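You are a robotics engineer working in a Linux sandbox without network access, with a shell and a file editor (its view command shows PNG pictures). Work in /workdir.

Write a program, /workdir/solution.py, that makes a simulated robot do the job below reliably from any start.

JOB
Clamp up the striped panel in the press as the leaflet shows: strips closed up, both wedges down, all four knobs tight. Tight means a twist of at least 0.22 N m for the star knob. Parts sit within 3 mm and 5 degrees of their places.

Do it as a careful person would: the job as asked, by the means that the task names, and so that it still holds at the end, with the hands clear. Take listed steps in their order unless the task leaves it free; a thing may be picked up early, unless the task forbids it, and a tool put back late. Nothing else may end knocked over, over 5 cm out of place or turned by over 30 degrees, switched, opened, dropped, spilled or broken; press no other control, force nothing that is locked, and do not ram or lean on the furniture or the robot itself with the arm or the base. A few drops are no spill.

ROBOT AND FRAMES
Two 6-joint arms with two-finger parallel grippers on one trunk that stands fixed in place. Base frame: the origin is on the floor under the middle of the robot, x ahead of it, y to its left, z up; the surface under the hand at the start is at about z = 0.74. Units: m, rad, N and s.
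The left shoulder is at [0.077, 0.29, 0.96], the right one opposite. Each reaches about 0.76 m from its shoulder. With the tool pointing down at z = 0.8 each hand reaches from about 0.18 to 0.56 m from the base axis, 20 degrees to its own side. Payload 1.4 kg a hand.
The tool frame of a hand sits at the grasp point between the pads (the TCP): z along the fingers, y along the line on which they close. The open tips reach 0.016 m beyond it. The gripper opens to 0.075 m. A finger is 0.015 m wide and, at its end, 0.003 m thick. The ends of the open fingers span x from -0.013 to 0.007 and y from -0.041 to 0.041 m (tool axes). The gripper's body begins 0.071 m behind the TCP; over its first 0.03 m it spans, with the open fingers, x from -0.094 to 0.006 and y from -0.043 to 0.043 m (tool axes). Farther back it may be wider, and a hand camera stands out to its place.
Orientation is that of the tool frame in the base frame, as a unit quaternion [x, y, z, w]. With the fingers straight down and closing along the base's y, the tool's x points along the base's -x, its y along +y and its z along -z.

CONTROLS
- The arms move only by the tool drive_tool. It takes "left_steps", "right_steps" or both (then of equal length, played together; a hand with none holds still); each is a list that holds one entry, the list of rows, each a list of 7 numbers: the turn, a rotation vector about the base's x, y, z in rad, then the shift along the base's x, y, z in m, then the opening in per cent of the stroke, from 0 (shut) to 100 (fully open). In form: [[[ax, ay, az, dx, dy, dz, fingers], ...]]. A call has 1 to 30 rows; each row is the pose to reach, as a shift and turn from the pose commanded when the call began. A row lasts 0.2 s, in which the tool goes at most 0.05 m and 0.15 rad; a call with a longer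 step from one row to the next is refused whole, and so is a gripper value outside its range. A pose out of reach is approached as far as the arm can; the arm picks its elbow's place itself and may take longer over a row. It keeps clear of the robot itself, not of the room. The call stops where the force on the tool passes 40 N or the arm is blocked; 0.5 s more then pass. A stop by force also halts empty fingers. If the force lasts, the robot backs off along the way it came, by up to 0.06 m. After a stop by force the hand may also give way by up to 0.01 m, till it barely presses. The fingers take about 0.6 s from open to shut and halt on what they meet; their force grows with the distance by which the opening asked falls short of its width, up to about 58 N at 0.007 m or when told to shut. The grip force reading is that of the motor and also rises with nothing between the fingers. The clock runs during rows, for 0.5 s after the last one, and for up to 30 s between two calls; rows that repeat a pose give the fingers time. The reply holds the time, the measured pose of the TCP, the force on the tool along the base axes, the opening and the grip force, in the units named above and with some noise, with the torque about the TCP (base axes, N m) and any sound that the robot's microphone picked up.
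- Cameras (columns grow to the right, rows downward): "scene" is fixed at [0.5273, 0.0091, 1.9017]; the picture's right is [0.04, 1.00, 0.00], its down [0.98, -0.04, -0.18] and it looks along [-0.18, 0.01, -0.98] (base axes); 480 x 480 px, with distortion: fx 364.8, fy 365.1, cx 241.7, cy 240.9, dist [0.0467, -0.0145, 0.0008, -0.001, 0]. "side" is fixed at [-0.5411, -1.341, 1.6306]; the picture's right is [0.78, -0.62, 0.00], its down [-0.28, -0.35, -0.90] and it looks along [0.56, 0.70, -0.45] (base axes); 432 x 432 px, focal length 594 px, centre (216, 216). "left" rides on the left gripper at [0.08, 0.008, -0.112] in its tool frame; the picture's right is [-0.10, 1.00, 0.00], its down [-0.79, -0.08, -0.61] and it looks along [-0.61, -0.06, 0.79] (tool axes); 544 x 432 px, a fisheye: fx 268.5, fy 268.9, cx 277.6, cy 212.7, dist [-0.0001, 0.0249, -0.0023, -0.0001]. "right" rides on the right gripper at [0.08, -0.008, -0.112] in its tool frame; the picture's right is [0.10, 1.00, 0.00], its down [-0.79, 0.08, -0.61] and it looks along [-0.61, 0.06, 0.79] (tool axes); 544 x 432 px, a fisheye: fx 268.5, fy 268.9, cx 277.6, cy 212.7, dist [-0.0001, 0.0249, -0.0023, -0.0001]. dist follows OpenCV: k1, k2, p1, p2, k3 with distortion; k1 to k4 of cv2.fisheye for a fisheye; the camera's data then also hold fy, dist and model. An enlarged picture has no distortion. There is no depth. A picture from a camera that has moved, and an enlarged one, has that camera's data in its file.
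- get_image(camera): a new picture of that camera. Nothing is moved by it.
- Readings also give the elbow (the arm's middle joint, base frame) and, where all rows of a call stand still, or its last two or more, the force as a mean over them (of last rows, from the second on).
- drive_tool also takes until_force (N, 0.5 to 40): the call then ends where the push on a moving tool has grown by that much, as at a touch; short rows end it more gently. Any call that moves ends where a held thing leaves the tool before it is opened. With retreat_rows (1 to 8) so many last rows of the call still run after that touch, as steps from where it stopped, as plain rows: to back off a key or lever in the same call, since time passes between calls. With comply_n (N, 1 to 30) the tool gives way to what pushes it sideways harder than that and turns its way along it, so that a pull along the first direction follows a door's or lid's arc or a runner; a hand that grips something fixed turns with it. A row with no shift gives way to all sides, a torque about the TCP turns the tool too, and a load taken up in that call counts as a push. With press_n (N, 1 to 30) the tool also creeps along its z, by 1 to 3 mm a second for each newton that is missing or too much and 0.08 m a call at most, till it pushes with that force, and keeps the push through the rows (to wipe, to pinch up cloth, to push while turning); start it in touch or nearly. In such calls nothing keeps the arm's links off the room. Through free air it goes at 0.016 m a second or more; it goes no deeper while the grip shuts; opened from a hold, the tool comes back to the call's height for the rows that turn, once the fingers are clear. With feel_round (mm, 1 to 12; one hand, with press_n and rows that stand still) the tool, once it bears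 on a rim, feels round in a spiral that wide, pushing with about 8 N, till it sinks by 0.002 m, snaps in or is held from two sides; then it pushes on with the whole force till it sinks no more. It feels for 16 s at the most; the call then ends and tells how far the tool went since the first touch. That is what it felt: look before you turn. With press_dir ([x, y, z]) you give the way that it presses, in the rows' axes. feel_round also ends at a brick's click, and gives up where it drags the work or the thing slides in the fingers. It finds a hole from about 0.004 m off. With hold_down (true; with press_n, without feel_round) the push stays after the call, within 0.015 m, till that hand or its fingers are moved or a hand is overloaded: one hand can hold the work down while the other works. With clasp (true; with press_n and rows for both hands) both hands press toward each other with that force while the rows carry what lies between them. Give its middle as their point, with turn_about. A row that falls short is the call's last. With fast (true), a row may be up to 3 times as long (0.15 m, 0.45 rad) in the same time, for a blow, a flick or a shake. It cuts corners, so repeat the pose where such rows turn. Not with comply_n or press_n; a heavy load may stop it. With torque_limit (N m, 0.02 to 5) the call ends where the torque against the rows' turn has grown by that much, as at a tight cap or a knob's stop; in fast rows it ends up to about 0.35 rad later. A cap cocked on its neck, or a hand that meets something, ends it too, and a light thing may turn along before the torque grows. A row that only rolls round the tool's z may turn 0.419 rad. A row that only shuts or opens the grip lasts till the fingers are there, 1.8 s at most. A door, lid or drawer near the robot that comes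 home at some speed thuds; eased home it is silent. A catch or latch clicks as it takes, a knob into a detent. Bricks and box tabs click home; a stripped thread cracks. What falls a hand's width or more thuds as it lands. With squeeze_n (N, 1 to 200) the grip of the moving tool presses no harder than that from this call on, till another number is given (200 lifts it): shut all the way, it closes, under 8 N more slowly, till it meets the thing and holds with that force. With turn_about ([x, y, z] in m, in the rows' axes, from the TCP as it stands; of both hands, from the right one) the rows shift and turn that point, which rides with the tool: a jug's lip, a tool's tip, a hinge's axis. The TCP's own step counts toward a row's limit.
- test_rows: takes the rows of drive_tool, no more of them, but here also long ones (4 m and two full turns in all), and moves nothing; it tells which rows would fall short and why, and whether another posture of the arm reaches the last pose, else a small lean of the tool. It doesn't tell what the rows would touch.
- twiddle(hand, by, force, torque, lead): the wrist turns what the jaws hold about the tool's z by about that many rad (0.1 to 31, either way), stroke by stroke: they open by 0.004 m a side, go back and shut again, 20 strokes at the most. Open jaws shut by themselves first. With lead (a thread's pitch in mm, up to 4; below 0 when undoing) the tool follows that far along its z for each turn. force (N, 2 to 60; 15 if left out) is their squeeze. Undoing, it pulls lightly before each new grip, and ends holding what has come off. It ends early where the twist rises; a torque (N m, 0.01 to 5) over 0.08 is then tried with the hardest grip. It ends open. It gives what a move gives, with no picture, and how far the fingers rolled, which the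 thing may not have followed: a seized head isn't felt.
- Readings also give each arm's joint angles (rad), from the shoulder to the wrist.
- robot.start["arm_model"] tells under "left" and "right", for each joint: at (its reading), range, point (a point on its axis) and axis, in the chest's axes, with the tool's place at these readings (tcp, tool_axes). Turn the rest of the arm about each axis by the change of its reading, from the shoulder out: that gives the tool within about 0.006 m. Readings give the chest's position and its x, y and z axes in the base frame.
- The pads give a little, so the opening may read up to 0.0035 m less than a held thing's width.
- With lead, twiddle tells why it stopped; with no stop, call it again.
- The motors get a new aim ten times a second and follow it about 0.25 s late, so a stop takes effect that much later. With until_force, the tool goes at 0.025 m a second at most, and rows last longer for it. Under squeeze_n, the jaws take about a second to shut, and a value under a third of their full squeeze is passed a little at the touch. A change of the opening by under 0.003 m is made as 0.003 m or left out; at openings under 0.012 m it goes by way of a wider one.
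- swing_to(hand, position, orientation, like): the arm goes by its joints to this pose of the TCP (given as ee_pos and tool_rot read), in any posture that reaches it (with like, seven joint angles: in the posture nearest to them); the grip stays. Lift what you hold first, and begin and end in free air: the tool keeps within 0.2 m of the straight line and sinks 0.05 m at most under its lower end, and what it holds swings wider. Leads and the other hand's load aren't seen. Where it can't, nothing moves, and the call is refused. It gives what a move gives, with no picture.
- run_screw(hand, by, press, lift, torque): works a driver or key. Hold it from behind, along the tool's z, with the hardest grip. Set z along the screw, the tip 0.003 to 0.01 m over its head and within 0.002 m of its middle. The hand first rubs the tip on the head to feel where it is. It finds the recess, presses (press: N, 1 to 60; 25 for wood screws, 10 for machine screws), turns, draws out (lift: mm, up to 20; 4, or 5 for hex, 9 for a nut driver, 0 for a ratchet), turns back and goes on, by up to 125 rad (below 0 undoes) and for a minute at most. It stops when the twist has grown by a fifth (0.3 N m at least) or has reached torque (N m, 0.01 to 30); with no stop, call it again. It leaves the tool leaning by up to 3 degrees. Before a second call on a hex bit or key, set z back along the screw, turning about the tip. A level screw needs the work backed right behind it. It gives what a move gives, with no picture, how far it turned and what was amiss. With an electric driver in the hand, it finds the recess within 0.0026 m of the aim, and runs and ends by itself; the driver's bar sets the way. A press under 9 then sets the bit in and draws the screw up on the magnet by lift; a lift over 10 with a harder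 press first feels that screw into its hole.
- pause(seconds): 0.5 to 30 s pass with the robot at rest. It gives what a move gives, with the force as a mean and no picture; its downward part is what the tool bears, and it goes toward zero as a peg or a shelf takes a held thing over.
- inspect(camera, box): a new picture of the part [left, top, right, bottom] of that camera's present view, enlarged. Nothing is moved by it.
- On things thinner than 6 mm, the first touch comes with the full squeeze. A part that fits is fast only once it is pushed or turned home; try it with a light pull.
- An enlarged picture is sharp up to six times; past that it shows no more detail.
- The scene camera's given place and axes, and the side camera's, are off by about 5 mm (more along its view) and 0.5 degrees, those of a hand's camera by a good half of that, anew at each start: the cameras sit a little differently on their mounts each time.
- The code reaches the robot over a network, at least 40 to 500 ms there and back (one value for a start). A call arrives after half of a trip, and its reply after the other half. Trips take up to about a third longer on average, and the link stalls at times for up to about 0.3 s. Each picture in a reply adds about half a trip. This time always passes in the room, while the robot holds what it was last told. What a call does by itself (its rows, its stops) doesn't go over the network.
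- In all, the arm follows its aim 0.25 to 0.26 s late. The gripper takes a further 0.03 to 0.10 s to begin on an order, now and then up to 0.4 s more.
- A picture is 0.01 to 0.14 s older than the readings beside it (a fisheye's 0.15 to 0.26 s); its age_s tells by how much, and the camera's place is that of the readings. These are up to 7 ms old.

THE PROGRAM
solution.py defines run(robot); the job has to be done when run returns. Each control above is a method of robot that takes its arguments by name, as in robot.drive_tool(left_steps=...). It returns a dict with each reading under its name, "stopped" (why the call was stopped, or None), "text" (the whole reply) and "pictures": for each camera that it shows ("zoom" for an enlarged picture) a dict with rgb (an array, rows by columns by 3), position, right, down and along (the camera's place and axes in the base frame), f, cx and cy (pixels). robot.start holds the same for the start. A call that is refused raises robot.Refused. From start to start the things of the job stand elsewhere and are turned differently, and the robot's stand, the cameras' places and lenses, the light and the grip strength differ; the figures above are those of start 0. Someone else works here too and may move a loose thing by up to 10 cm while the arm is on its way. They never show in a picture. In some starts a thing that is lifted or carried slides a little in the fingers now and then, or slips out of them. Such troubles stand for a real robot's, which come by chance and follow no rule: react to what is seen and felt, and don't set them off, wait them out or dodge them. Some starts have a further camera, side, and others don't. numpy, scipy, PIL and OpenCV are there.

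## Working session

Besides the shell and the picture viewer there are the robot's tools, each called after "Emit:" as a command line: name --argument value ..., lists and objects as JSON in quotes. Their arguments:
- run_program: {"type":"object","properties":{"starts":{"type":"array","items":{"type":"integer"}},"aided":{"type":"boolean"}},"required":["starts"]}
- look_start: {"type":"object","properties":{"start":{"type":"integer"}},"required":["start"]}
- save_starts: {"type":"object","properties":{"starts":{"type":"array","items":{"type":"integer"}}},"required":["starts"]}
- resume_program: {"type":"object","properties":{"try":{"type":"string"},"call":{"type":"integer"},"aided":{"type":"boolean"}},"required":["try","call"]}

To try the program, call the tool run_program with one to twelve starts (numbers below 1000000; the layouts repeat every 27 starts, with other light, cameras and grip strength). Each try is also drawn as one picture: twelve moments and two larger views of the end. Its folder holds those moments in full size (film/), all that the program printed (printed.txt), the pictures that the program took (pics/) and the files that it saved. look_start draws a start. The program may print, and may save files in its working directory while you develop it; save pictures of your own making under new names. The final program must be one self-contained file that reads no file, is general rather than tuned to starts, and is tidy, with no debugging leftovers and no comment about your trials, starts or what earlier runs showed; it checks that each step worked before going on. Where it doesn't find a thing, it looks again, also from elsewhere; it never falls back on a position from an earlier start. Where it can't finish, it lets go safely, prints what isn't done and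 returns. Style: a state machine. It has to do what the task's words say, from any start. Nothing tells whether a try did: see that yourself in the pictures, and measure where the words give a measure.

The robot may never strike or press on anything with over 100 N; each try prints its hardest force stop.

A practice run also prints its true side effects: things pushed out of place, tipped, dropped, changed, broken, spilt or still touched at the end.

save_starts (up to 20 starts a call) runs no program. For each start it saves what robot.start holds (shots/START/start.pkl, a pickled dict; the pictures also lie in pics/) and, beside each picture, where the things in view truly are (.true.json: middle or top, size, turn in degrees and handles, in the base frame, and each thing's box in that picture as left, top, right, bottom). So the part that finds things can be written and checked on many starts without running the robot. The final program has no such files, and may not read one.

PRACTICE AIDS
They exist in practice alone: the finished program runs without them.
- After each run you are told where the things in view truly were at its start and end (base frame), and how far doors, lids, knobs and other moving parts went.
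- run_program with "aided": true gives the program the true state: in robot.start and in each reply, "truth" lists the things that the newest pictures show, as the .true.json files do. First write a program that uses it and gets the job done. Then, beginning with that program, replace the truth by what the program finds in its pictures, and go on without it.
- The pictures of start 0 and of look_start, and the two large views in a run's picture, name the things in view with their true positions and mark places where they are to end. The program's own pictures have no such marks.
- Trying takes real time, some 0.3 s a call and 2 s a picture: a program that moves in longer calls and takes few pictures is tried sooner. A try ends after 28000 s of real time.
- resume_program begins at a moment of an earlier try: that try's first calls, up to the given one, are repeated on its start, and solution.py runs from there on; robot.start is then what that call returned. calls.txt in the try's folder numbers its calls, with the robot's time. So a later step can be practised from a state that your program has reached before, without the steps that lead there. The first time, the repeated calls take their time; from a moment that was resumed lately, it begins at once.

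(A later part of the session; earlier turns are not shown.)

View /workdir/runs/067_start448/film.png

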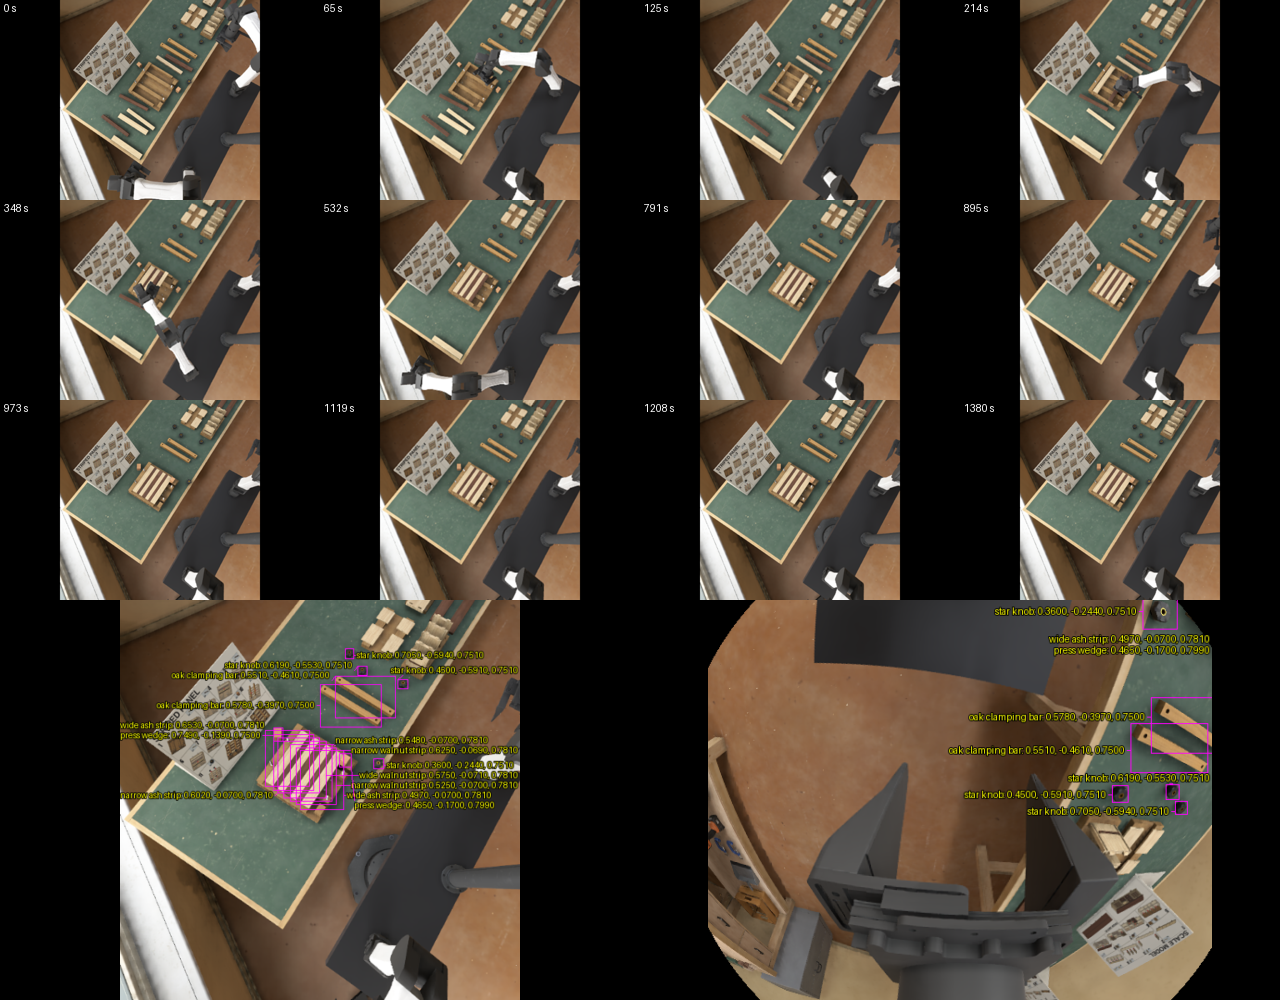

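```bash
cd /workdir; cat src/f_cell.py | sed -n 1,330p
```

```text
# ---------------------------------------------------------------- picking and carrying

PAD = np.array([0, 0, 0.008])
LEANS = (0.15, 0.3, 0.0, 0.45, -0.15, 0.6, 0.72, -0.3, 0.84, 0.93, 0.99, 1.05, 1.11, 1.15, 1.19, 1.22)
BACK_LEANS = (-0.45, -0.6)
TILTS = (0, 0.14, -0.14, 0.28, -0.28, 0.42, -0.42)
KNOB_WIDTH, PINCH, EMPTY = 0.035, 0.023, 0.012
MEASURED = {"press", *WEIGHT}
SLIP = loose([0.002, 0.0005, 0.002], [0.02, 0.04, 0.012])
# How much wider than the thing the fingers open, the gap that the hand keeps from all else, and what that costs.
TAKING = [(0.016, 0.003, 0), (0.011, 0.0025, 2.5), (0.008, 0.0012, 4)]
BRUSHING = [(0.008, -0.0006, 8), (0.008, -0.002, 30)]
LEAVING = [(0.007, 0.002, 0), (0.003, 0.001, 2)]
# By how much a new grip has to be handier at the goal for it to be worth setting the thing down on the way.
DETOUR = 4
CLOSE = [190, 90, 370, 270]
# How a long part may lie on top of another thing: its turn, and the height of its lowest point.
ASLANT = [(0 * X, STRIP_HEIGHT)] + [(way * turn, 0) for turn in (0.45 * X, 0.07 * Y, 0.15 * Y, 0.25 * Y) for way in (1, -1)]
# A long part that is rolled this far off its edge falls flat.
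TIPPING = 0.87


def likeness(kind, rest):
    """How many turns about the vertical leave the part alike."""
    return 1 if rest.tilt > 0 else {"knob": 24, "wedge": 1, "wide ash": 1}.get(kind, 2)


def pad_pose(point, heading, lean):
    """The tool's pose that puts the middle of the fingertips at the point."""
    R = tool_axes(heading, lean)
    return Pose(point - R @ PAD, R)


class Grip:
    """A way to hold a thing in that rest: the tool's poses in its frame, one for each turn that leaves the thing alike.

    A rough grip serves only to bring the thing to a handier spot.
    """

    def __init__(self, kind, rest, point, heading, lean, cost, rough=False):
        self.tools = [rest.inv @ turn @ pad_pose(np.array(point), heading, lean) for turn in all_round((0, 0, 0), [Pose()], likeness(kind, rest))]
        self.cost, self.rough = cost + 0.5 * (LEANS + BACK_LEANS).index(lean), rough
        self.lean = lean  #D
        self.width = KNOB_WIDTH if kind == "knob" and rest.tilt == 0 else np.ptp(SHAPES[kind].corners @ self.tools[0].R[:, 1])


def upright_grips(kind):
    def short(by, heading, height):
        return -by * np.cos(heading), -by * np.sin(heading), height

    if kind == "knob":
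        holds = [((0, 0, 0.0145), 0, 0), (short(0.003, 0, 0.017), 0, 10, True), (short(0.006, 0, 0.018), 0, 20, True)]
    elif kind == "wedge":
        holds = [((0, 0, 0.042), k * np.pi / 2, 9 * (k % 2)) for k in range(4)]
        holds += [(short(by, heading, height), heading, cost + 20 * abs(wrap(heading, np.pi / 2)), True) for heading in np.arange(64) * np.pi / 32
                  for by, height, cost in ((0, 0.043, 12), (0.004, 0.043, 16), (0.008, 0.044, 20), (0, 0.048, 28), (0.006, 0.048, 30), (0.009, 0.049, 36))]
    else:
        end, headings = SHAPES[kind].high[0], (0, np.pi)[:3 - likeness(kind, Pose())]
        holds = [(short(end - by, heading, 0.012), heading, cost) for heading in headings for by, cost in ((0.087, 0), (0.069, 1.5), (0.051, 4))]
        holds += [(short(by * end, heading, height), heading, 10 + 8 * abs(by) + cost, True)
                  for heading in headings for by in (0.9, 0.75, 0, -0.3, -0.6, -0.75, -0.9) for height, cost in ((0.012, 0), (0.018, 8))]
    return [Grip(kind, Pose(), point, heading, lean, *terms) for point, heading, *terms in holds for lean in LEANS]


def squared(tool, width):
    """The tool's pose on a standing wedge once the jaws, now that far apart, have turned it square."""
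    jaws = np.arctan2(tool.R[1, 1], tool.R[0, 1]) - np.pi / 2 * (width > 0.0275)
    return Pose.flat(0, 0, 0, -wrap(jaws, np.pi)) @ tool


def edge_grips(kind, rest):
    """A long part on its edge is held by its top, which leaves room to lean it over."""
    end, top = SHAPES[kind].high[:2] * [1, 2]
    return [Grip(kind, rest, (by * end, 0, top - 0.003), heading, lean, 8 * by ** 2 + 10 * rough, rough)
            for heading in (0, np.pi) for by in np.arange(-3, 4) * 0.3 for lean in LEANS[:8] for rough in (False, True)]


def toppled_grips(kind, rest):
    """A grip is rough unless its jaws close along the line that the part has tipped over and its lean allows tipping it back."""
    grips = [Grip(kind, rest, (0, 0, height), way * np.pi / 2, lean, 5, True) for way, lean, height in product((1, -1), LEANS, (0.014, 0.019))]
    for cost, height in enumerate((0.0155,) if kind == "knob" else (0.039, 0.0225, 0.006)):
        point = rest(height * Z)
        for way, lean, above in product((1, -1), LEANS + BACK_LEANS, (0, 0.004)):
            rough = not min(BACK_LEANS) <= lean + way * min(rest.tilt, np.pi / 2) <= max(LEANS)
            grips.append(Grip(kind, rest, (*point[:2], max(point[2], 0.012) + above), np.arccos(way), lean, cost + 500 * above, rough))
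    return grips


def grips_for(kind, rest):
    grips = upright_grips(kind) if rest.tilt == 0 else toppled_grips(kind, rest) if kind in TOPPLED else edge_grips(kind, rest)
    return sorted(grips, key=lambda grip: grip.cost)


GRIPS = {kind: {rest: grips_for(kind, rest) for rest in RESTS[kind]} for kind in WEIGHT}


class Hold:
    """A grip as a hand can apply it to a thing at one pose: the tool's pose on the thing, and the one it comes in with."""

    def __init__(self, hand, grip, pose, tool, taking, opening, cost):
        self.hand, self.grip, self.pose, self.tool, self.taking, self.opening = hand, grip, pose, tool, taking, opening
        self.cost, self.total = cost, cost + grip.cost


class Cell:
    """The bench with what is known to be on it, and the two hands that work there."""

    def __init__(self, robot):
        self.robot = robot
        self.hands = [Hand(robot, name) for name in SIDE]
        self.survey, self.things, self.press, self.wary = Survey(robot), [], None, True

    def lying_about(self):
        return [thing for thing in self.things if all(thing is not hand.held for hand in self.hands)]

    def handiest(self):
        return sorted(self.hands, key=lambda hand: hand.parked)

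    # ---- looking through a hand

    def look(self, hand, doubts=None, zoom=None, strict=True):
        """Match a picture from the hand to the things; correct their places, the grasp and the arm's errors.

        The things named in the doubts, and the held one, are searched for more widely if they fit poorly.
        A picture that fits poorly as a whole corrects nothing; in a strict look the held thing has to be seen.
        """
        hand.settle()
        views = [hand.picture()] + ([hand.picture(zoom)] if zoom else [])
        camera, spread = hand.camera_spread()
        tool, doubts = hand.tool, dict(doubts or {})
        items = {thing: Item(thing.shape, thing.pose, doubts.get(thing, thing.doubt), measured=thing.kind in MEASURED)
                 for thing in self.lying_about() if np.linalg.norm(thing.middle - camera.p) < 0.28 + thing.shape.radius}
        if hand.held:
            pose = tool @ hand.grasp
            slip = np.block([[tool.R, skew(tool(PAD) - pose.p) @ tool.R], [np.zeros((3, 3)), tool.R]])
            doubts[hand.held] = slip @ hand.slip
            items[hand.held] = Item(hand.held.shape, pose, doubts[hand.held], rides=True)
        fingers = Item(hand_shape(hand.width), tool, rides=True, measured=False)
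        match = Match(views, camera, spread, [*items.values(), fingers]).search()
        for thing, doubt in doubts.items():
            if items[thing].seen > 10:
                self.reconsider(match, thing, items[thing], doubt)
        note("look", hand.name, "agree", match.agree, "cam", camera.twist_to(match.camera) * 1e3, [(t.kind, round(i.seen), round(float(i.agree), 2), round(float(i.firm), 2)) for t, i in items.items() if i.seen > 10])  #D
        DEV.show(match)  #D
        fits = sum(item.seen * (item.agree - 0.45) for item in items.values() if not item.rides and item.seen > 10) >= 0
        if fits:
            hand.learn(match)
        for thing, item in items.items():
            item.found = item.seen > 10 and item.agree > 0.45 and (fits or item.rides)
            if item.found and item.rides:
                note("  grasp change", hand.grasp.twist_to(tool.inv @ item.pose) * 1e3)  #D
                hand.grasp = tool.inv @ item.pose
            elif item.found and (thing in doubts or not thing.settled):
                thing.pose, thing.sighted = item.pose, thing.sighted or item.seen > 50
        if hand.held and (hand.width < EMPTY or strict and not (fits and items[hand.held].found)):
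            raise Trouble(f"the {hand.held.kind} is not seen in the fingers")
        return match, items

    def reconsider(self, match, thing, item, doubt):
        """Try other poses for a thing that fits poorly or may have fallen: farther off, in another rest, or aslant."""
        margin = 0.03 if thing.toppled else 0.12
        if thing.kind in TOPPLED and not thing.examined and (thing.toppled or item.quality < 0.6):
            note("  any rest", thing.kind, item.agree, item.firm)  #D
            match.retry(item, all_round(thing.place, RESTS[thing.kind]), lying(0.004, 0.25), margin)
        if item.agree < 0.55 or item.firm < 0.25 and not (item.rides and thing.kind == "wedge"):
            note("  retry", thing.kind, item.agree, item.firm)  #D
            widest = doubt[:, np.linalg.norm(doubt[:3], axis=0).argmax()]
            match.retry(item, [item.start.nudged(k * widest) for k in (0, -2, 2)], doubt * (5 if item.rides else 2))
        if thing.kind not in TOPPLED and not item.rides and np.abs(self.press.pose.inv(thing.middle)[:2]).max() > 0.1:
            level = Pose.flat(*thing.middle[:2], BENCH, thing.pose.yaw)
            if thing.toppled or item.quality < 0.6:
                note("  on edge?", thing.kind, item.agree, item.firm)  #D
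                match.retry(item, [level @ rest for rest in RESTS[thing.kind]], lying(0.005, 0.02), margin)
                note("   ->", item.agree, item.firm, item.pose.tilt)  #D
            if item.quality < 0.55:
                spread = np.kron(np.eye(2), level.R) @ loose(0.004, [0.15, 0.03, 0.02])
                match.retry(item, [level @ grounded(thing.shape, rot(turn)).shifted(up * Z) for turn, up in ASLANT], spread, 0.15)
                note("   aslant ->", item.agree, item.firm, level.twist_to(item.pose) * 1e3)  #D

    def measure(self, hand, thing, doubt, zoom=None):
        """Look for the thing through the hand and correct its pose."""
        match, items = self.look(hand, {thing: doubt}, zoom)
        if not items[thing].found:
            thing.misses += 1
            raise Trouble(f"the {thing.kind} is not where it was expected")
        return match, items

    def view(self, place, height):
        """Bring a hand with open fingers to where its camera looks down on the place; gives that hand, if one can."""
        for lean, back in ((0.15, 0), (0.45, 0.02), (0.72, 0.05), (0.93, 0.08), (1.05, 0.12)):
            for hand, aside in product(sorted(self.hands, key=lambda hand: -hand.side * place[1]), (0, 0.4, -0.4)):
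                heading = bearing(hand.side, place) + aside
                tool = pad_pose(place + height * Z - back * rot(heading * Z)[:, 0], heading, lean)
                if self.reaches(hand, tool) and self.clearance(tool, STROKE) > 0.015:
                    hand.opening = STROKE
                    self.travel(hand, tool)
                    return hand
        return None

    def sight(self, thing, doubt):
        """Examine a thing from above, where nothing hides it."""
        hand = self.view(thing.place, 0.11)
        if hand is None:
            thing.misses += 1
            raise Trouble(f"no hand can look at a {thing.kind}")
        self.measure(hand, thing, lying(doubt, 0.003 / thing.shape.radius), hand.box_round(thing.middle, 150))
        thing.examined = True

    def search(self, kind, near):
        """Look over the bench through the hands, from that point outward, for a part that the scene camera misses."""
        shape, places = SHAPES[kind], self.press.pose(np.array([[x, y, 0] for x in (-0.1, 0.1) for y in np.arange(-0.48, 0.5, 0.16)]))
        for place in sorted(places, key=lambda place: np.linalg.norm(place - near)):
            hand = self.view(place, 0.17)
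            if hand is None:
                continue
            match, items = self.look(hand)
            rivals, known = [], [thing for thing in self.things if thing.kind != "stranger"]
            covers = [items[thing] for thing in known if thing in items] + match.items[-1:]
            for level in (0, RUNNER_TOP, PANEL_TOP):
                points = place + grid(0.13, 0.1, 0.003) + level * Z
                inside, borne = (np.any([thing.holds(points + h * Z) for thing in known], 0) for h in (0.005, -0.005))
                shifts = points[~inside & (borne | (level == 0))] - place
                for rest in RESTS[kind] if len(shifts) else ():
                    pose = sweep(match.views[0], match.camera, shape, all_round(place, [rest], int(1000 * shape.radius)), shifts)
                    for slide in [0] if kind in TOPPLED else np.arange(-4, 5) * 0.01:
                        rivals.append(Item(shape, pose @ Pose(slide * X), lying(0.003, 0.003 / shape.radius)))
                        others = [Item(item.shape, item.frame @ item.local, measured=False) for item in covers]
                        Match(match.views, match.camera, FIXED, [rivals[-1]] + others).search(2, 480)
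                        rivals[-1].quality > 0.5 and note("  search", level, round(rest.tilt, 1), rivals[-1].pose.p * 1e3, rivals[-1].seen, rivals[-1].agree, rivals[-1].firm)  #D
            rivals = [item for item in rivals if all(thing.gap(shape, item.pose, 0.01) > 0.003 for thing in known if thing.kind == "leaflet")]
            best = max(rivals, key=lambda item: item.quality * min(item.seen / 40, 1), default=None)
            if best and best.seen > 25 and best.agree > 0.7 and best.quality > 0.55 and self.confirm(Thing(kind, best.pose)):
                return
        raise Trouble(f"a {kind} is not to be found")

    def confirm(self, thing):
        """Count the thing among the known ones, in place of any stranger there, if a second look shows it too."""
        before = self.things
        self.things = [other for other in before if other.kind != "stranger" or not other.holds(thing.pose(thing.shape.skin)).any()] + [thing]
        try:
            self.sight(thing, 0.003)
        except Trouble:
            self.things = before
        return thing in self.things

    # ---- keeping clear

    @staticmethod
    def bodies(tool, width, held, grasp):
        return [(hand_shape(round(width, 3)), tool)] + ([(held.shape, tool @ grasp)] if held else [])

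    def clearance(self, tool, width, held=None, grasp=None, ignore=(), beyond=0.02):
        """The least gap from the hand, and from what it holds, to the bench and the things on it."""
        bodies = self.bodies(tool, width, held, grasp)
        things = [thing for thing in self.lying_about() if thing is not held and thing not in ignore]
        gaps = [thing.gap(shape, pose, beyond) for shape, pose in bodies for thing in things]
        return min([beyond] + gaps + [pose(shape.corners)[:, 2].min() - BENCH for shape, pose in bodies])

    def raised(self, hand, pose, height):
        """The pose lifted by the height, and drawn toward the shoulder if the arm needs that."""
        inward = unit((shoulder(hand.side) - pose.p) * [1, 1, 0])
        for back in (0, 0.1, 0.3, 0.6, 1.0):
            above = pose.shifted(height * (Z + back * inward))
            if hand.solve(above, -0.02) is not None:
                return above
        return None

    def route(self, hand, goal):
        """Joint angles up, across and down to the goal: well clear of everything, but for its two ends."""
        start, width = hand.tool, hand.width if hand.held else hand.opening

        def gaps(q):
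            return self.clearance(hand.tool_at(q), width, hand.held, hand.grasp), hand.trunk_gap(q, hand.held, hand.grasp)

        def safe(q):
            tool = hand.tool_at(q)
            away = min(np.linalg.norm((tool.p - end.p)[:2]) + 0.1 * np.linalg.norm(end.twist_to(tool)[3:]) for end in (start, goal))
            lowest = min(pose(shape.corners)[:, 2].min() for shape, pose in self.bodies(tool, width, hand.held, hand.grasp))
            gap, trunk = gaps(q)
            return gap >= min(0.018, needed + 0.15 * away) and trunk >= needed and lowest - BENCH >= min(0.052, away)

        needed = min(0.012, 0.7 * min(gaps(hand.solve(goal, -0.04))))
        least = min(0.001, min(gaps(hand.q)) - 0.001)
        for height in (0, 0.03, 0.06, 0.09, 0.12, 0.16, 0.2, 0.25):
            level = min(start.p[2], goal.p[2]) + height
            over_start = self.raised(hand, start, max(level - start.p[2], 0))
            over_goal = self.raised(hand, goal, max(level - goal.p[2], 0.012))
            if over_start is None or over_goal is None:
                continue
            up, down = hand.line(start, [over_start], 0.025), hand.line(over_goal, [goal], 0.012)
            if up is None or down is None:
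                continue
            a, b = up[-1], hand.solve(over_goal, -0.04)
            n = int(max(np.abs(b - a).max() / 0.11, np.linalg.norm(over_goal.p - over_start.p) / 0.03)) + 1
            across = [a + (b - a) * k / (2 * n) for k in range(2 * n + 1)]
            if all(map(safe, across)) and all(min(gaps(q)) > least for q in up[1:] + down):
                return up + across[2::2] + down
        raise Trouble(f"no clear way for the {hand.name} arm")

    def travel(self, hand, goal):
        for other in self.hands:
            if other is not hand:
                self.retire(other)
        if hand.solve(goal, -0.04) is None:
            raise Trouble(f"the {hand.name} arm cannot reach")
        hand.follow(self.route(hand, goal))
        if np.linalg.norm(hand.tool.p - goal.p) > 0.015:
            note("ANCHOR")  #D
            hand.anchor(forward(hand.side, hand.aim))

    def rise(self, hand, height, **options):
        above = self.raised(hand, hand.tool, height)
        if above is not None and height > 0:
            hand.move(above, **{"step": 0.012, **options})

    def retire(self, hand):
        """Lift the hand clear of everything and park it."""
        if not hand.parked:
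            try:
                hand.follow(self.route(hand, hand.tool_at(inverse(hand.side, hand.rest))))
            except Trouble:
                self.rise(hand, BENCH + 0.17 - hand.tool.p[2], step=0.03)
            hand.park()

    # ---- grasping

    def reaches(self, hand, tool):
        """Whether the hand can come straight down to this pose."""
```

```bash
cd /workdir; cat src/f_cell.py | sed -n 330,629p
```

```text
        """Whether the hand can come straight down to this pose."""
        low = hand.solve(tool, 0.02)
        high = None if low is None else hand.solve(tool.shifted(0.035 * Z), 0.0)
        return high is not None and min(hand.trunk_gap(low), hand.trunk_gap(high)) > 0.004

    def find_hold(self, hand, thing, pose, grip, taking):
        """The handiest way for the hand to take the thing at that pose with this grip, or to leave it there."""
        fits = LEAVING if not taking else TAKING + BRUSHING if grip.rough else TAKING
        for tilt in TILTS[:7 if grip.rough else 5] if taking and thing.kind not in TOPPLED else (0,):
            tilted = [tool.nudged(np.r_[0.014 * abs(tilt) * Z, tilt * np.cross(tool.R[:, 1], Z)], tool(PAD)) for tool in grip.tools]
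            rooms = [joint_room(hand.solve(pose @ tool)) for tool in tilted]
            for k in np.argsort(rooms)[::-1]:
                tool = pose @ tilted[k]
                if rooms[k] > 0.02 and self.reaches(hand, tool):
                    for spare, margin, cost in fits:
                        if all(self.clearance(tool.shifted(h * Z), grip.width + spare, ignore=[thing], beyond=0.004) > margin for h in (0, 0.02)):
                            bend = hand.solve(tool)[2]
                            stretch = max(1.2 - bend, 0) * (2 if taking else 10) + 15 * max(STRETCHED - bend, 0)
                            cost += 40 * abs(tilt) + 12 * max(0.3 - rooms[k], 0) + stretch
                            return Hold(hand, grip, pose, grip.tools[k], tilted[k], grip.width + spare, cost)
        return None

    def best_holds(self, thing, most=12):
        holds = []
        for grip, hand in product(GRIPS[thing.kind][thing.rest], self.hands):
            if len(holds) == most and grip.cost + 1 > holds[-1].total:
                break
            if hold := self.find_hold(hand, thing, thing.pose, grip, True):
                holds = sorted(holds + [hold], key=lambda hold: hold.total)[:most]
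        return holds

    def plan(self, things, goals):
        """The next carry (thing, hold, hold at its end) toward one of the goals: straight there, or to a spot for a new grip."""
        grips = GRIPS[things[0].kind][things[0].rest]
        ends = [end for hand in self.hands for grip in grips if not grip.rough
                and (end := next(filter(None, (self.find_hold(hand, things[0], goal, grip, False) for goal in goals)), None))]

        def best(thing, pose, ends):
            """The cheapest (cost, hold, end) that takes the thing at the pose with the hand and grip of one of the ends."""
            found = (np.inf, None, None)
            for end in sorted(ends, key=lambda end: end.total):
                if end.total < found[0] and (hold := self.find_hold(end.hand, thing, pose, end.grip, True)):
                    found = min(found, (end.total + hold.cost, hold, end), key=lambda e: e[0])
            return found

        direct = [(best(thing, thing.pose, ends if thing.turn_known or thing.toppled else []), thing) for thing in things]
        (_, hold, end), thing = min(direct, key=lambda e: e[0][0])
        handy = DETOUR + min((other.total for other in ends), default=0)
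        if hold and end.total < handy:
            return thing, hold, end
        options = [(hold.cost + 2 * (end.total - DETOUR), 0, thing, hold, end)] if hold else []
        for thing in things:
            holds, found = self.best_holds(thing), 0
            for spot in self.free_spots(thing, thing.rest) if holds else ():
                first = next(((hold, end) for hold in holds if (end := self.find_hold(hold.hand, thing, spot, hold.grip, False))), None)
                onward = best(thing, spot, ends)[0] if first else np.inf
                if onward < np.inf:
                    hold, end = first
                    cost = hold.total + end.cost + 2 * onward + 10 * np.linalg.norm(spot.p - thing.pose.p)
                    options.append((cost, len(options), thing, hold, end))
                    if (found := found + (onward < handy)) == 6:
                        break
        return min(options)[2:] if options else None

    def free_spots(self, thing, rest):
        """Poses in that rest on the bench: the roomy ones, nearest first, and then tight ones where the thing is now."""
        others = [other for other in self.lying_about() if other is not thing]
        places = sorted((np.array([x, y, BENCH]) for x in np.arange(0.27, 0.63, 0.05) for y in np.arange(-0.45, 0.46, 0.05)),
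                        key=lambda place: np.linalg.norm(place - thing.pose.p) + 0.7 * np.linalg.norm(place - self.press.pose.p))
        yaws = np.arange(0, 2 * np.pi / likeness(thing.kind, rest) - 0.01, np.pi / 4)
        here = Pose.flat(*thing.middle[:2], BENCH, (thing.pose @ thing.rest.inv).yaw)
        shifts = sorted(product(np.arange(-3, 4) * 0.05, np.arange(-4, 5) * 0.012, [0]), key=np.linalg.norm)
        for level, room in [(Pose.flat(*place, yaw), 0.025) for place in places for yaw in yaws] + [(here @ Pose(d), 0.008) for d in shifts]:
            spot = level @ rest
            corners = spot(thing.shape.corners)
            if (depth_in(corners, self.survey.mat).min() > 0.02 and corners[:, 0].min() > 0.2
                    and all(other.gap(thing.shape, spot, room) >= room for other in others)):
                yield spot

    def pick(self, thing, hold):
        """Look at the thing from just above and take it; false if it lies otherwise than the hold was planned for."""
        hand, planned, rest, blind = hold.hand, thing.pose, thing.rest, hold.grip.rough and thing.kind in TOPPLED
        hand.opening = hold.opening
        self.travel(hand, (planned @ hold.taking).shifted(0.035 * Z))
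        turn = 0.002 / thing.shape.radius
        doubt = loose([0.003, 0.003, 0.005], turn) if thing.off_bench else lying(0.003, turn)
        _, items = self.look(hand) if blind else self.measure(hand, thing, doubt)
        thing.examined = True
        if thing.rest is not rest:
            return False
        if thing.kind == "knob" and not thing.toppled:
            back = Pose(R=thing.pose.R.T @ planned.R)
            hold.tool, hold.taking, planned = back @ hold.tool, back @ hold.taking, planned @ back.inv
        note("pick", thing.kind, "seen off", planned.twist_to(thing.pose) * 1e3, round(items[thing].quality, 2))  #D
        tool = thing.pose @ hold.taking
        for other, item in items.items():
            odd = item.quality < 0.48 if other is thing and not blind else item.seen > 60 and item.agree < 0.25
            if self.wary and odd and other.gap(hand_shape(hand.width), tool, 0.08) < 0.08:
                self.wary = False
                raise Trouble(f"a {other.kind} has been moved")
        change, ways = planned.twist_to(thing.pose), [hand.solve(tool.shifted(h * Z), -0.01) for h in (0, 0.02)]
        if any(q is None for q in ways):
            return False
        easy = ways[0][2] > STRETCHED and self.clearance(tool, hold.opening, ignore=[thing]) > 0.003
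        if np.linalg.norm(change[:3]) > (0.014 if easy else 0.005) or np.linalg.norm(change[3:]) > 0.3:
            return False
        hand.move(tool.shifted(0.02 * Z), tool.shifted(0.008 * Z))
        hand.arrive(tool, tool.shifted(0.008 * Z))
        hand.set_opening(0)
        note("gripped", thing.kind, hand.width, hold.grip.width, "off", tool.inv(hand.tool.p) * 1e3)  #D
        if abs(hand.width - hold.grip.width + 0.0015) > (0.012 if hold.grip.rough or thing.toppled else 0.0035):
            thing.misses += 1
            raise Trouble(f"the fingers missed the {thing.kind}")
        if blind and thing.kind == "wedge" and not thing.toppled:
            hold.tool = squared(hold.tool, hand.width)
        grasp = hand.tool.inv @ thing.pose
        hand.held, hand.grasp = thing, Pose(grasp.p * [1, 0, 1] + hold.tool.inv.p * Y, hold.tool.inv.R)
        hand.slip = np.c_[SLIP, np.r_[0, 0, 0, 0.2 * hold.tool.R[2]]] if blind or thing.kind == "knob" else SLIP
        self.wary, thing.settled, thing.misses, thing.taken_from = True, False, 0, thing.pose
        self.rise(hand, 0.025)
        if self.look(hand, zoom=CLOSE if thing.kind in TOPPLED else None, strict=False)[1][thing].agree > 0.7:
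            hand.slip = 0.4 * hand.slip
        return True

    def release(self, hand, spare=0.010):
        hand.held.pose = hand.tool @ hand.grasp
        hand.held = None
        hand.set_opening(hand.width + spare)

    def hover(self, hand, pose, zoom=None):
        """Bring the held thing to the pose and see how it lies in the fingers; go on until the two agree."""
        thing = hand.held
        for _ in range(4):
            self.travel(hand, pose @ hand.grasp.inv)
            if not self.look(hand, zoom=zoom, strict=False)[1][thing].found:
                self.rise(hand, 0.02)
                self.look(hand, zoom=zoom)
            elif np.linalg.norm((hand.tool @ hand.grasp)(thing.shape.corners) - pose(thing.shape.corners), axis=1).max() < 0.008:
                return
        raise Trouble(f"the {thing.kind} does not come to lie over its place")

    def set_down(self, hand, spot):
        """Set the held thing on the bench; from under one that leans there, the lower finger is drawn out sideways."""
        def level(pose):
            return spot.nudged(spot.twist_to(pose) * [1, 1, 0, 0, 0, 1])

        thing = hand.held
        self.travel(hand, spot.shifted(0.015 * Z) @ hand.grasp.inv)
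        self.look(hand, zoom=CLOSE if thing.kind in TOPPLED else None, strict=False)
        aim = level(hand.tool @ hand.grasp)
        hand.move(*[aim.shifted(h * Z) @ hand.grasp.inv for h in (0.008, -0.001)], step=0.004, learn=0)
        self.release(hand, 0.02 if thing.kind in TOPPLED else 0.01)
        thing.pose, thing.sighted, thing.examined = level(thing.pose), False, False
        thing.turn_known &= thing.kind != "wedge"
        if thing.kind not in TOPPLED and (spot @ thing.rest.inv).tilt > 0.5:
            hand.move(hand.tool.shifted(0.022 * spot.R[:, 1]), step=0.005, learn=0)
            thing.pose = Pose.flat(*(thing.middle + 0.008 * spot.R[:, 1])[:2], BENCH, thing.pose.yaw)
            thing.turn_known = thing.kind != "wide ash"
        self.rise(hand, 0.035)

    def put_aside(self, hand):
        """Stand the held thing on the nearest free spot that the hand can reach with it, or else where it was taken from."""
        thing = hand.held
        thing.pose = hand.tool @ hand.grasp
        for spot in self.free_spots(thing, thing.rest):
            for place in (spot @ turn for turn in all_round((0, 0, 0), [Pose()], likeness(thing.kind, thing.rest))):
                tool = place @ hand.grasp.inv
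                if hand.solve(tool, 0.15) is not None and self.reaches(hand, tool) and self.clearance(tool.shifted(0.005 * Z), hand.width + 0.012) > 0.002:
                    return self.set_down(hand, place)
        with suppress(Trouble):
            self.set_down(hand, thing.taken_from)
        if hand.held:
            drop = next(h for h in np.arange(0, 0.5, 0.002) if self.clearance(hand.tool.shifted(-h * Z), hand.width, thing, hand.grasp) < 0.001)
            hand.move(hand.tool.shifted(-drop * Z), learn=0)
            self.release(hand)

    def find_groove(self, strip):
        """Look at a long side of a wide ash strip, and turn its frame so that the groove lies at -y."""
        along = np.arange(-0.11, 0.11, 0.002)
        for offset, side in ((0.15, 1), (0.15, -1), (0.09, 1), (0.09, -1), (0.22, 1), (0.22, -1)):
            face = np.array([[(x, side * strip.shape.high[1], z) for x in along] for z in (0.0035, 0.0075, 0.009, 0.0105, 0.0148)])
            point = strip.pose((0, side * offset, 0.075))
            stands = ((hand, pad_pose(point + 0.03 * unit((point - shoulder(hand.side)) * [1, 1, 0]), heading, lean))
                      for lean in (0.15, 0.45, 0.72) for hand in sorted(self.hands, key=lambda hand: -hand.side * point[1])
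                      for heading in wrap(strip.pose.yaw, np.pi) + np.array([0, np.pi]))
            hand, tool = next(((hand, tool) for hand, tool in stands
                               if self.reaches(hand, tool) and self.clearance(tool, STROKE) > 0.015), (None, None))
            if hand is None:
                continue
            hand.opening = STROKE
            self.travel(hand, tool)
            match, items = self.measure(hand, strip, lying(0.003, 0.02), hand.box_round(strip.middle, 200))
            if strip.toppled:
                return
            shade = match.brightness(items[strip].local(face))
            shade = shade[:, ~np.isnan(shade).any(0)]
            note("GROOVE", side, offset, shade.shape[1], np.median(shade, 1) if shade.size else None, np.degrees(strip.pose.yaw), strip.pose.p)  #D
            if shade.shape[1] > 30:
                groove = np.median(shade[1:4].min(0) / shade[[0, 4]].mean(0))
                note("  ratio", groove)  #D
                if not 0.85 < groove < 0.9:
                    if (groove < 0.85) == (side > 0):
                        strip.pose = strip.pose @ Pose.flat(0, 0, 0, np.pi)
                    strip.turn_known = True
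                    return
        raise Trouble("the groove of a wide ash strip cannot be seen")

    def find_slope(self, wedge):
        """Look at a wedge across its corners, up to three times, until one of its four turns fits clearly best."""
        def stand(heading):
            stands = ((hand, Pose(wedge.middle, tool_axes(heading, lean)) @ Pose((-0.024, 0, -0.07)))
                      for lean in (0.45, 0.6, 0.3, 0.72, 0.84) for hand in self.handiest())
            return next(((hand, tool) for hand, tool in stands if self.reaches(hand, tool) and self.clearance(tool, STROKE) > 0.012), None)

        headings = [wedge.pose.yaw + (k + 0.5) * np.pi / 2 + aside for aside in (0, 0.35, -0.35) for k in range(4)]
        for hand, tool in islice(filter(None, map(stand, headings)), 3):
            hand.opening = STROKE
            self.travel(hand, tool)
            match, items = self.measure(hand, wedge, lying(0.003, 0.1))
            if wedge.toppled:
                return
            turns = [wedge.pose @ Pose.flat(0, 0, 0, k * np.pi / 2) for k in range(4)]
            *_, second, best = sorted(match.rivals(items[wedge], turns, lying(0.003, 0.1)), key=lambda rival: rival.quality)
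            note("SLOPE", hand.name, round(best.quality, 2), round(second.quality, 2), round(best.seen), "turned by", round(np.degrees(wrap(best.pose.yaw - wedge.pose.yaw))), best.pose.p)  #D
            if best.quality > max(second.quality + 0.15, 0.55):
                wedge.pose, wedge.turn_known, wedge.examined = best.pose, True, True
                return

    def draw_in(self, knob):
        """With the hand on its side, pinch the near rim of a knob that stands too far off for a grip, and draw it nearer."""
        hand = min(self.hands, key=lambda hand: np.linalg.norm(knob.pose.p - shoulder(hand.side)))

        def pinch(aside, lean, roll):
            """The tool's pose with its lower finger under the star, and the level way in which it points."""
            heading = bearing(hand.side, knob.pose.p) + aside
            R, ahead = tool_axes(heading, lean) @ rot(roll * Z), rot(heading * Z)[:, 0]
            return Pose(knob.pose(0.016 * Z) - 0.008 * ahead - 0.016 * R[:, 2], R), ahead

        def fits(tool, ahead):
            way = [tool.shifted(-back * ahead) for back in (0, 0.03, 0.06, 0.09)]
            return all(self.reaches(hand, tool) and self.clearance(tool, PINCH, ignore=[knob]) > 0.001 for tool in way)

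        stand = next((stand for stand in product((0, 0.2, -0.2, 0.4, -0.4), (1.2, 1.1), (np.pi / 2, -np.pi / 2)) if fits(*pinch(*stand))), None)
        if stand is None:
            raise Trouble("a knob is out of reach")
        (tool, ahead), hand.opening = pinch(*stand), PINCH
        note("DRAW", stand, hand.solve(tool))  #D
        self.travel(hand, tool.shifted(0.015 * Z - 0.03 * ahead))
        for above in (0.004, 0.001):
            self.measure(hand, knob, lying(0.002, 0.1), hand.box_round(knob.middle, 180))
            tool, ahead = pinch(*stand)
            hand.move(tool.shifted(above * Z - 0.018 * ahead), step=0.004)
        hand.arrive(tool, tool.shifted(above * Z - 0.018 * ahead))
        hand.set_opening(0)
        note("pinched", hand.width, tool.inv(hand.tool.p) * 1e3)  #D
        self.look(hand, zoom=CLOSE)  #D
        if hand.width > 0.005:
            hand.move(tool.shifted(0.006 * Z - 0.01 * ahead), tool.shifted(0.006 * Z - 0.055 * ahead), tool.shifted(-0.06 * ahead), learn=0)
            knob.pose = knob.pose.shifted(-0.06 * ahead)
        hand.set_opening(PINCH)
        self.look(hand, zoom=CLOSE)  #D
        hand.move(hand.tool.shifted(0.002 * Z - 0.03 * ahead))
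        knob.sighted = knob.examined = False
        self.sight(knob, 0.005)

    def next_carry(self, things, goal):
        """A carry toward the goal for one of the things, or else one that helps a toppled thing up."""
        standing = [thing for thing in things if not thing.toppled]
        carry = self.plan(standing, [goal]) if standing else None
        thing = next((thing for thing in things if thing.toppled), None)
        if carry or thing is None:
            return carry
        turns = [-min(thing.rest.tilt, np.pi / 2) * Y] if thing.kind in TOPPLED else [TIPPING * X, -TIPPING * X]
        return self.plan([thing], [spot for turn in turns for spot in self.free_spots(thing, grounded(thing.shape, rot(turn) @ thing.rest.R))])

    def fetch(self, things, goal):
        """Take one of the things so that it can go to the goal; gives the hand and the thing's pose there."""
        for _ in range(12):
            for thing in things:
                if not thing.turn_known and not thing.toppled:
                    (self.find_slope if thing.kind == "wedge" else self.find_groove)(thing)
            carry = self.next_carry(things, goal)
            thing, hold, end = carry or (things[0], None, None)
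            if not thing.examined and (carry is None or hold.grip.rough or thing.toppled):
                self.sight(thing, 0.003)
            elif carry is None and thing.kind == "knob" and not thing.toppled:
                self.draw_in(thing)
            elif carry is None:
                break
            else:
                note("FETCH", thing.kind, hold.hand.name, "lean", hold.grip.lean, "rough" * hold.grip.rough, "cost", hold.cost, end.cost, thing.pose.p, round(thing.rest.tilt, 1), "direct" if end.pose is goal else (end.pose.p, round(end.pose.tilt, 1)))  #D
                if self.pick(thing, hold):
                    hand, there, things = hold.hand, end.pose @ end.tool @ hold.tool.inv, [thing]
                    if hand.solve(there @ hand.grasp.inv, -0.04) is None:
                        self.put_aside(hand)
                    elif end.pose is goal:
                        return hand, there
                    else:
                        self.set_down(hand, there)
        raise Trouble(f"no way to bring a {things[0].kind} to its place")
```

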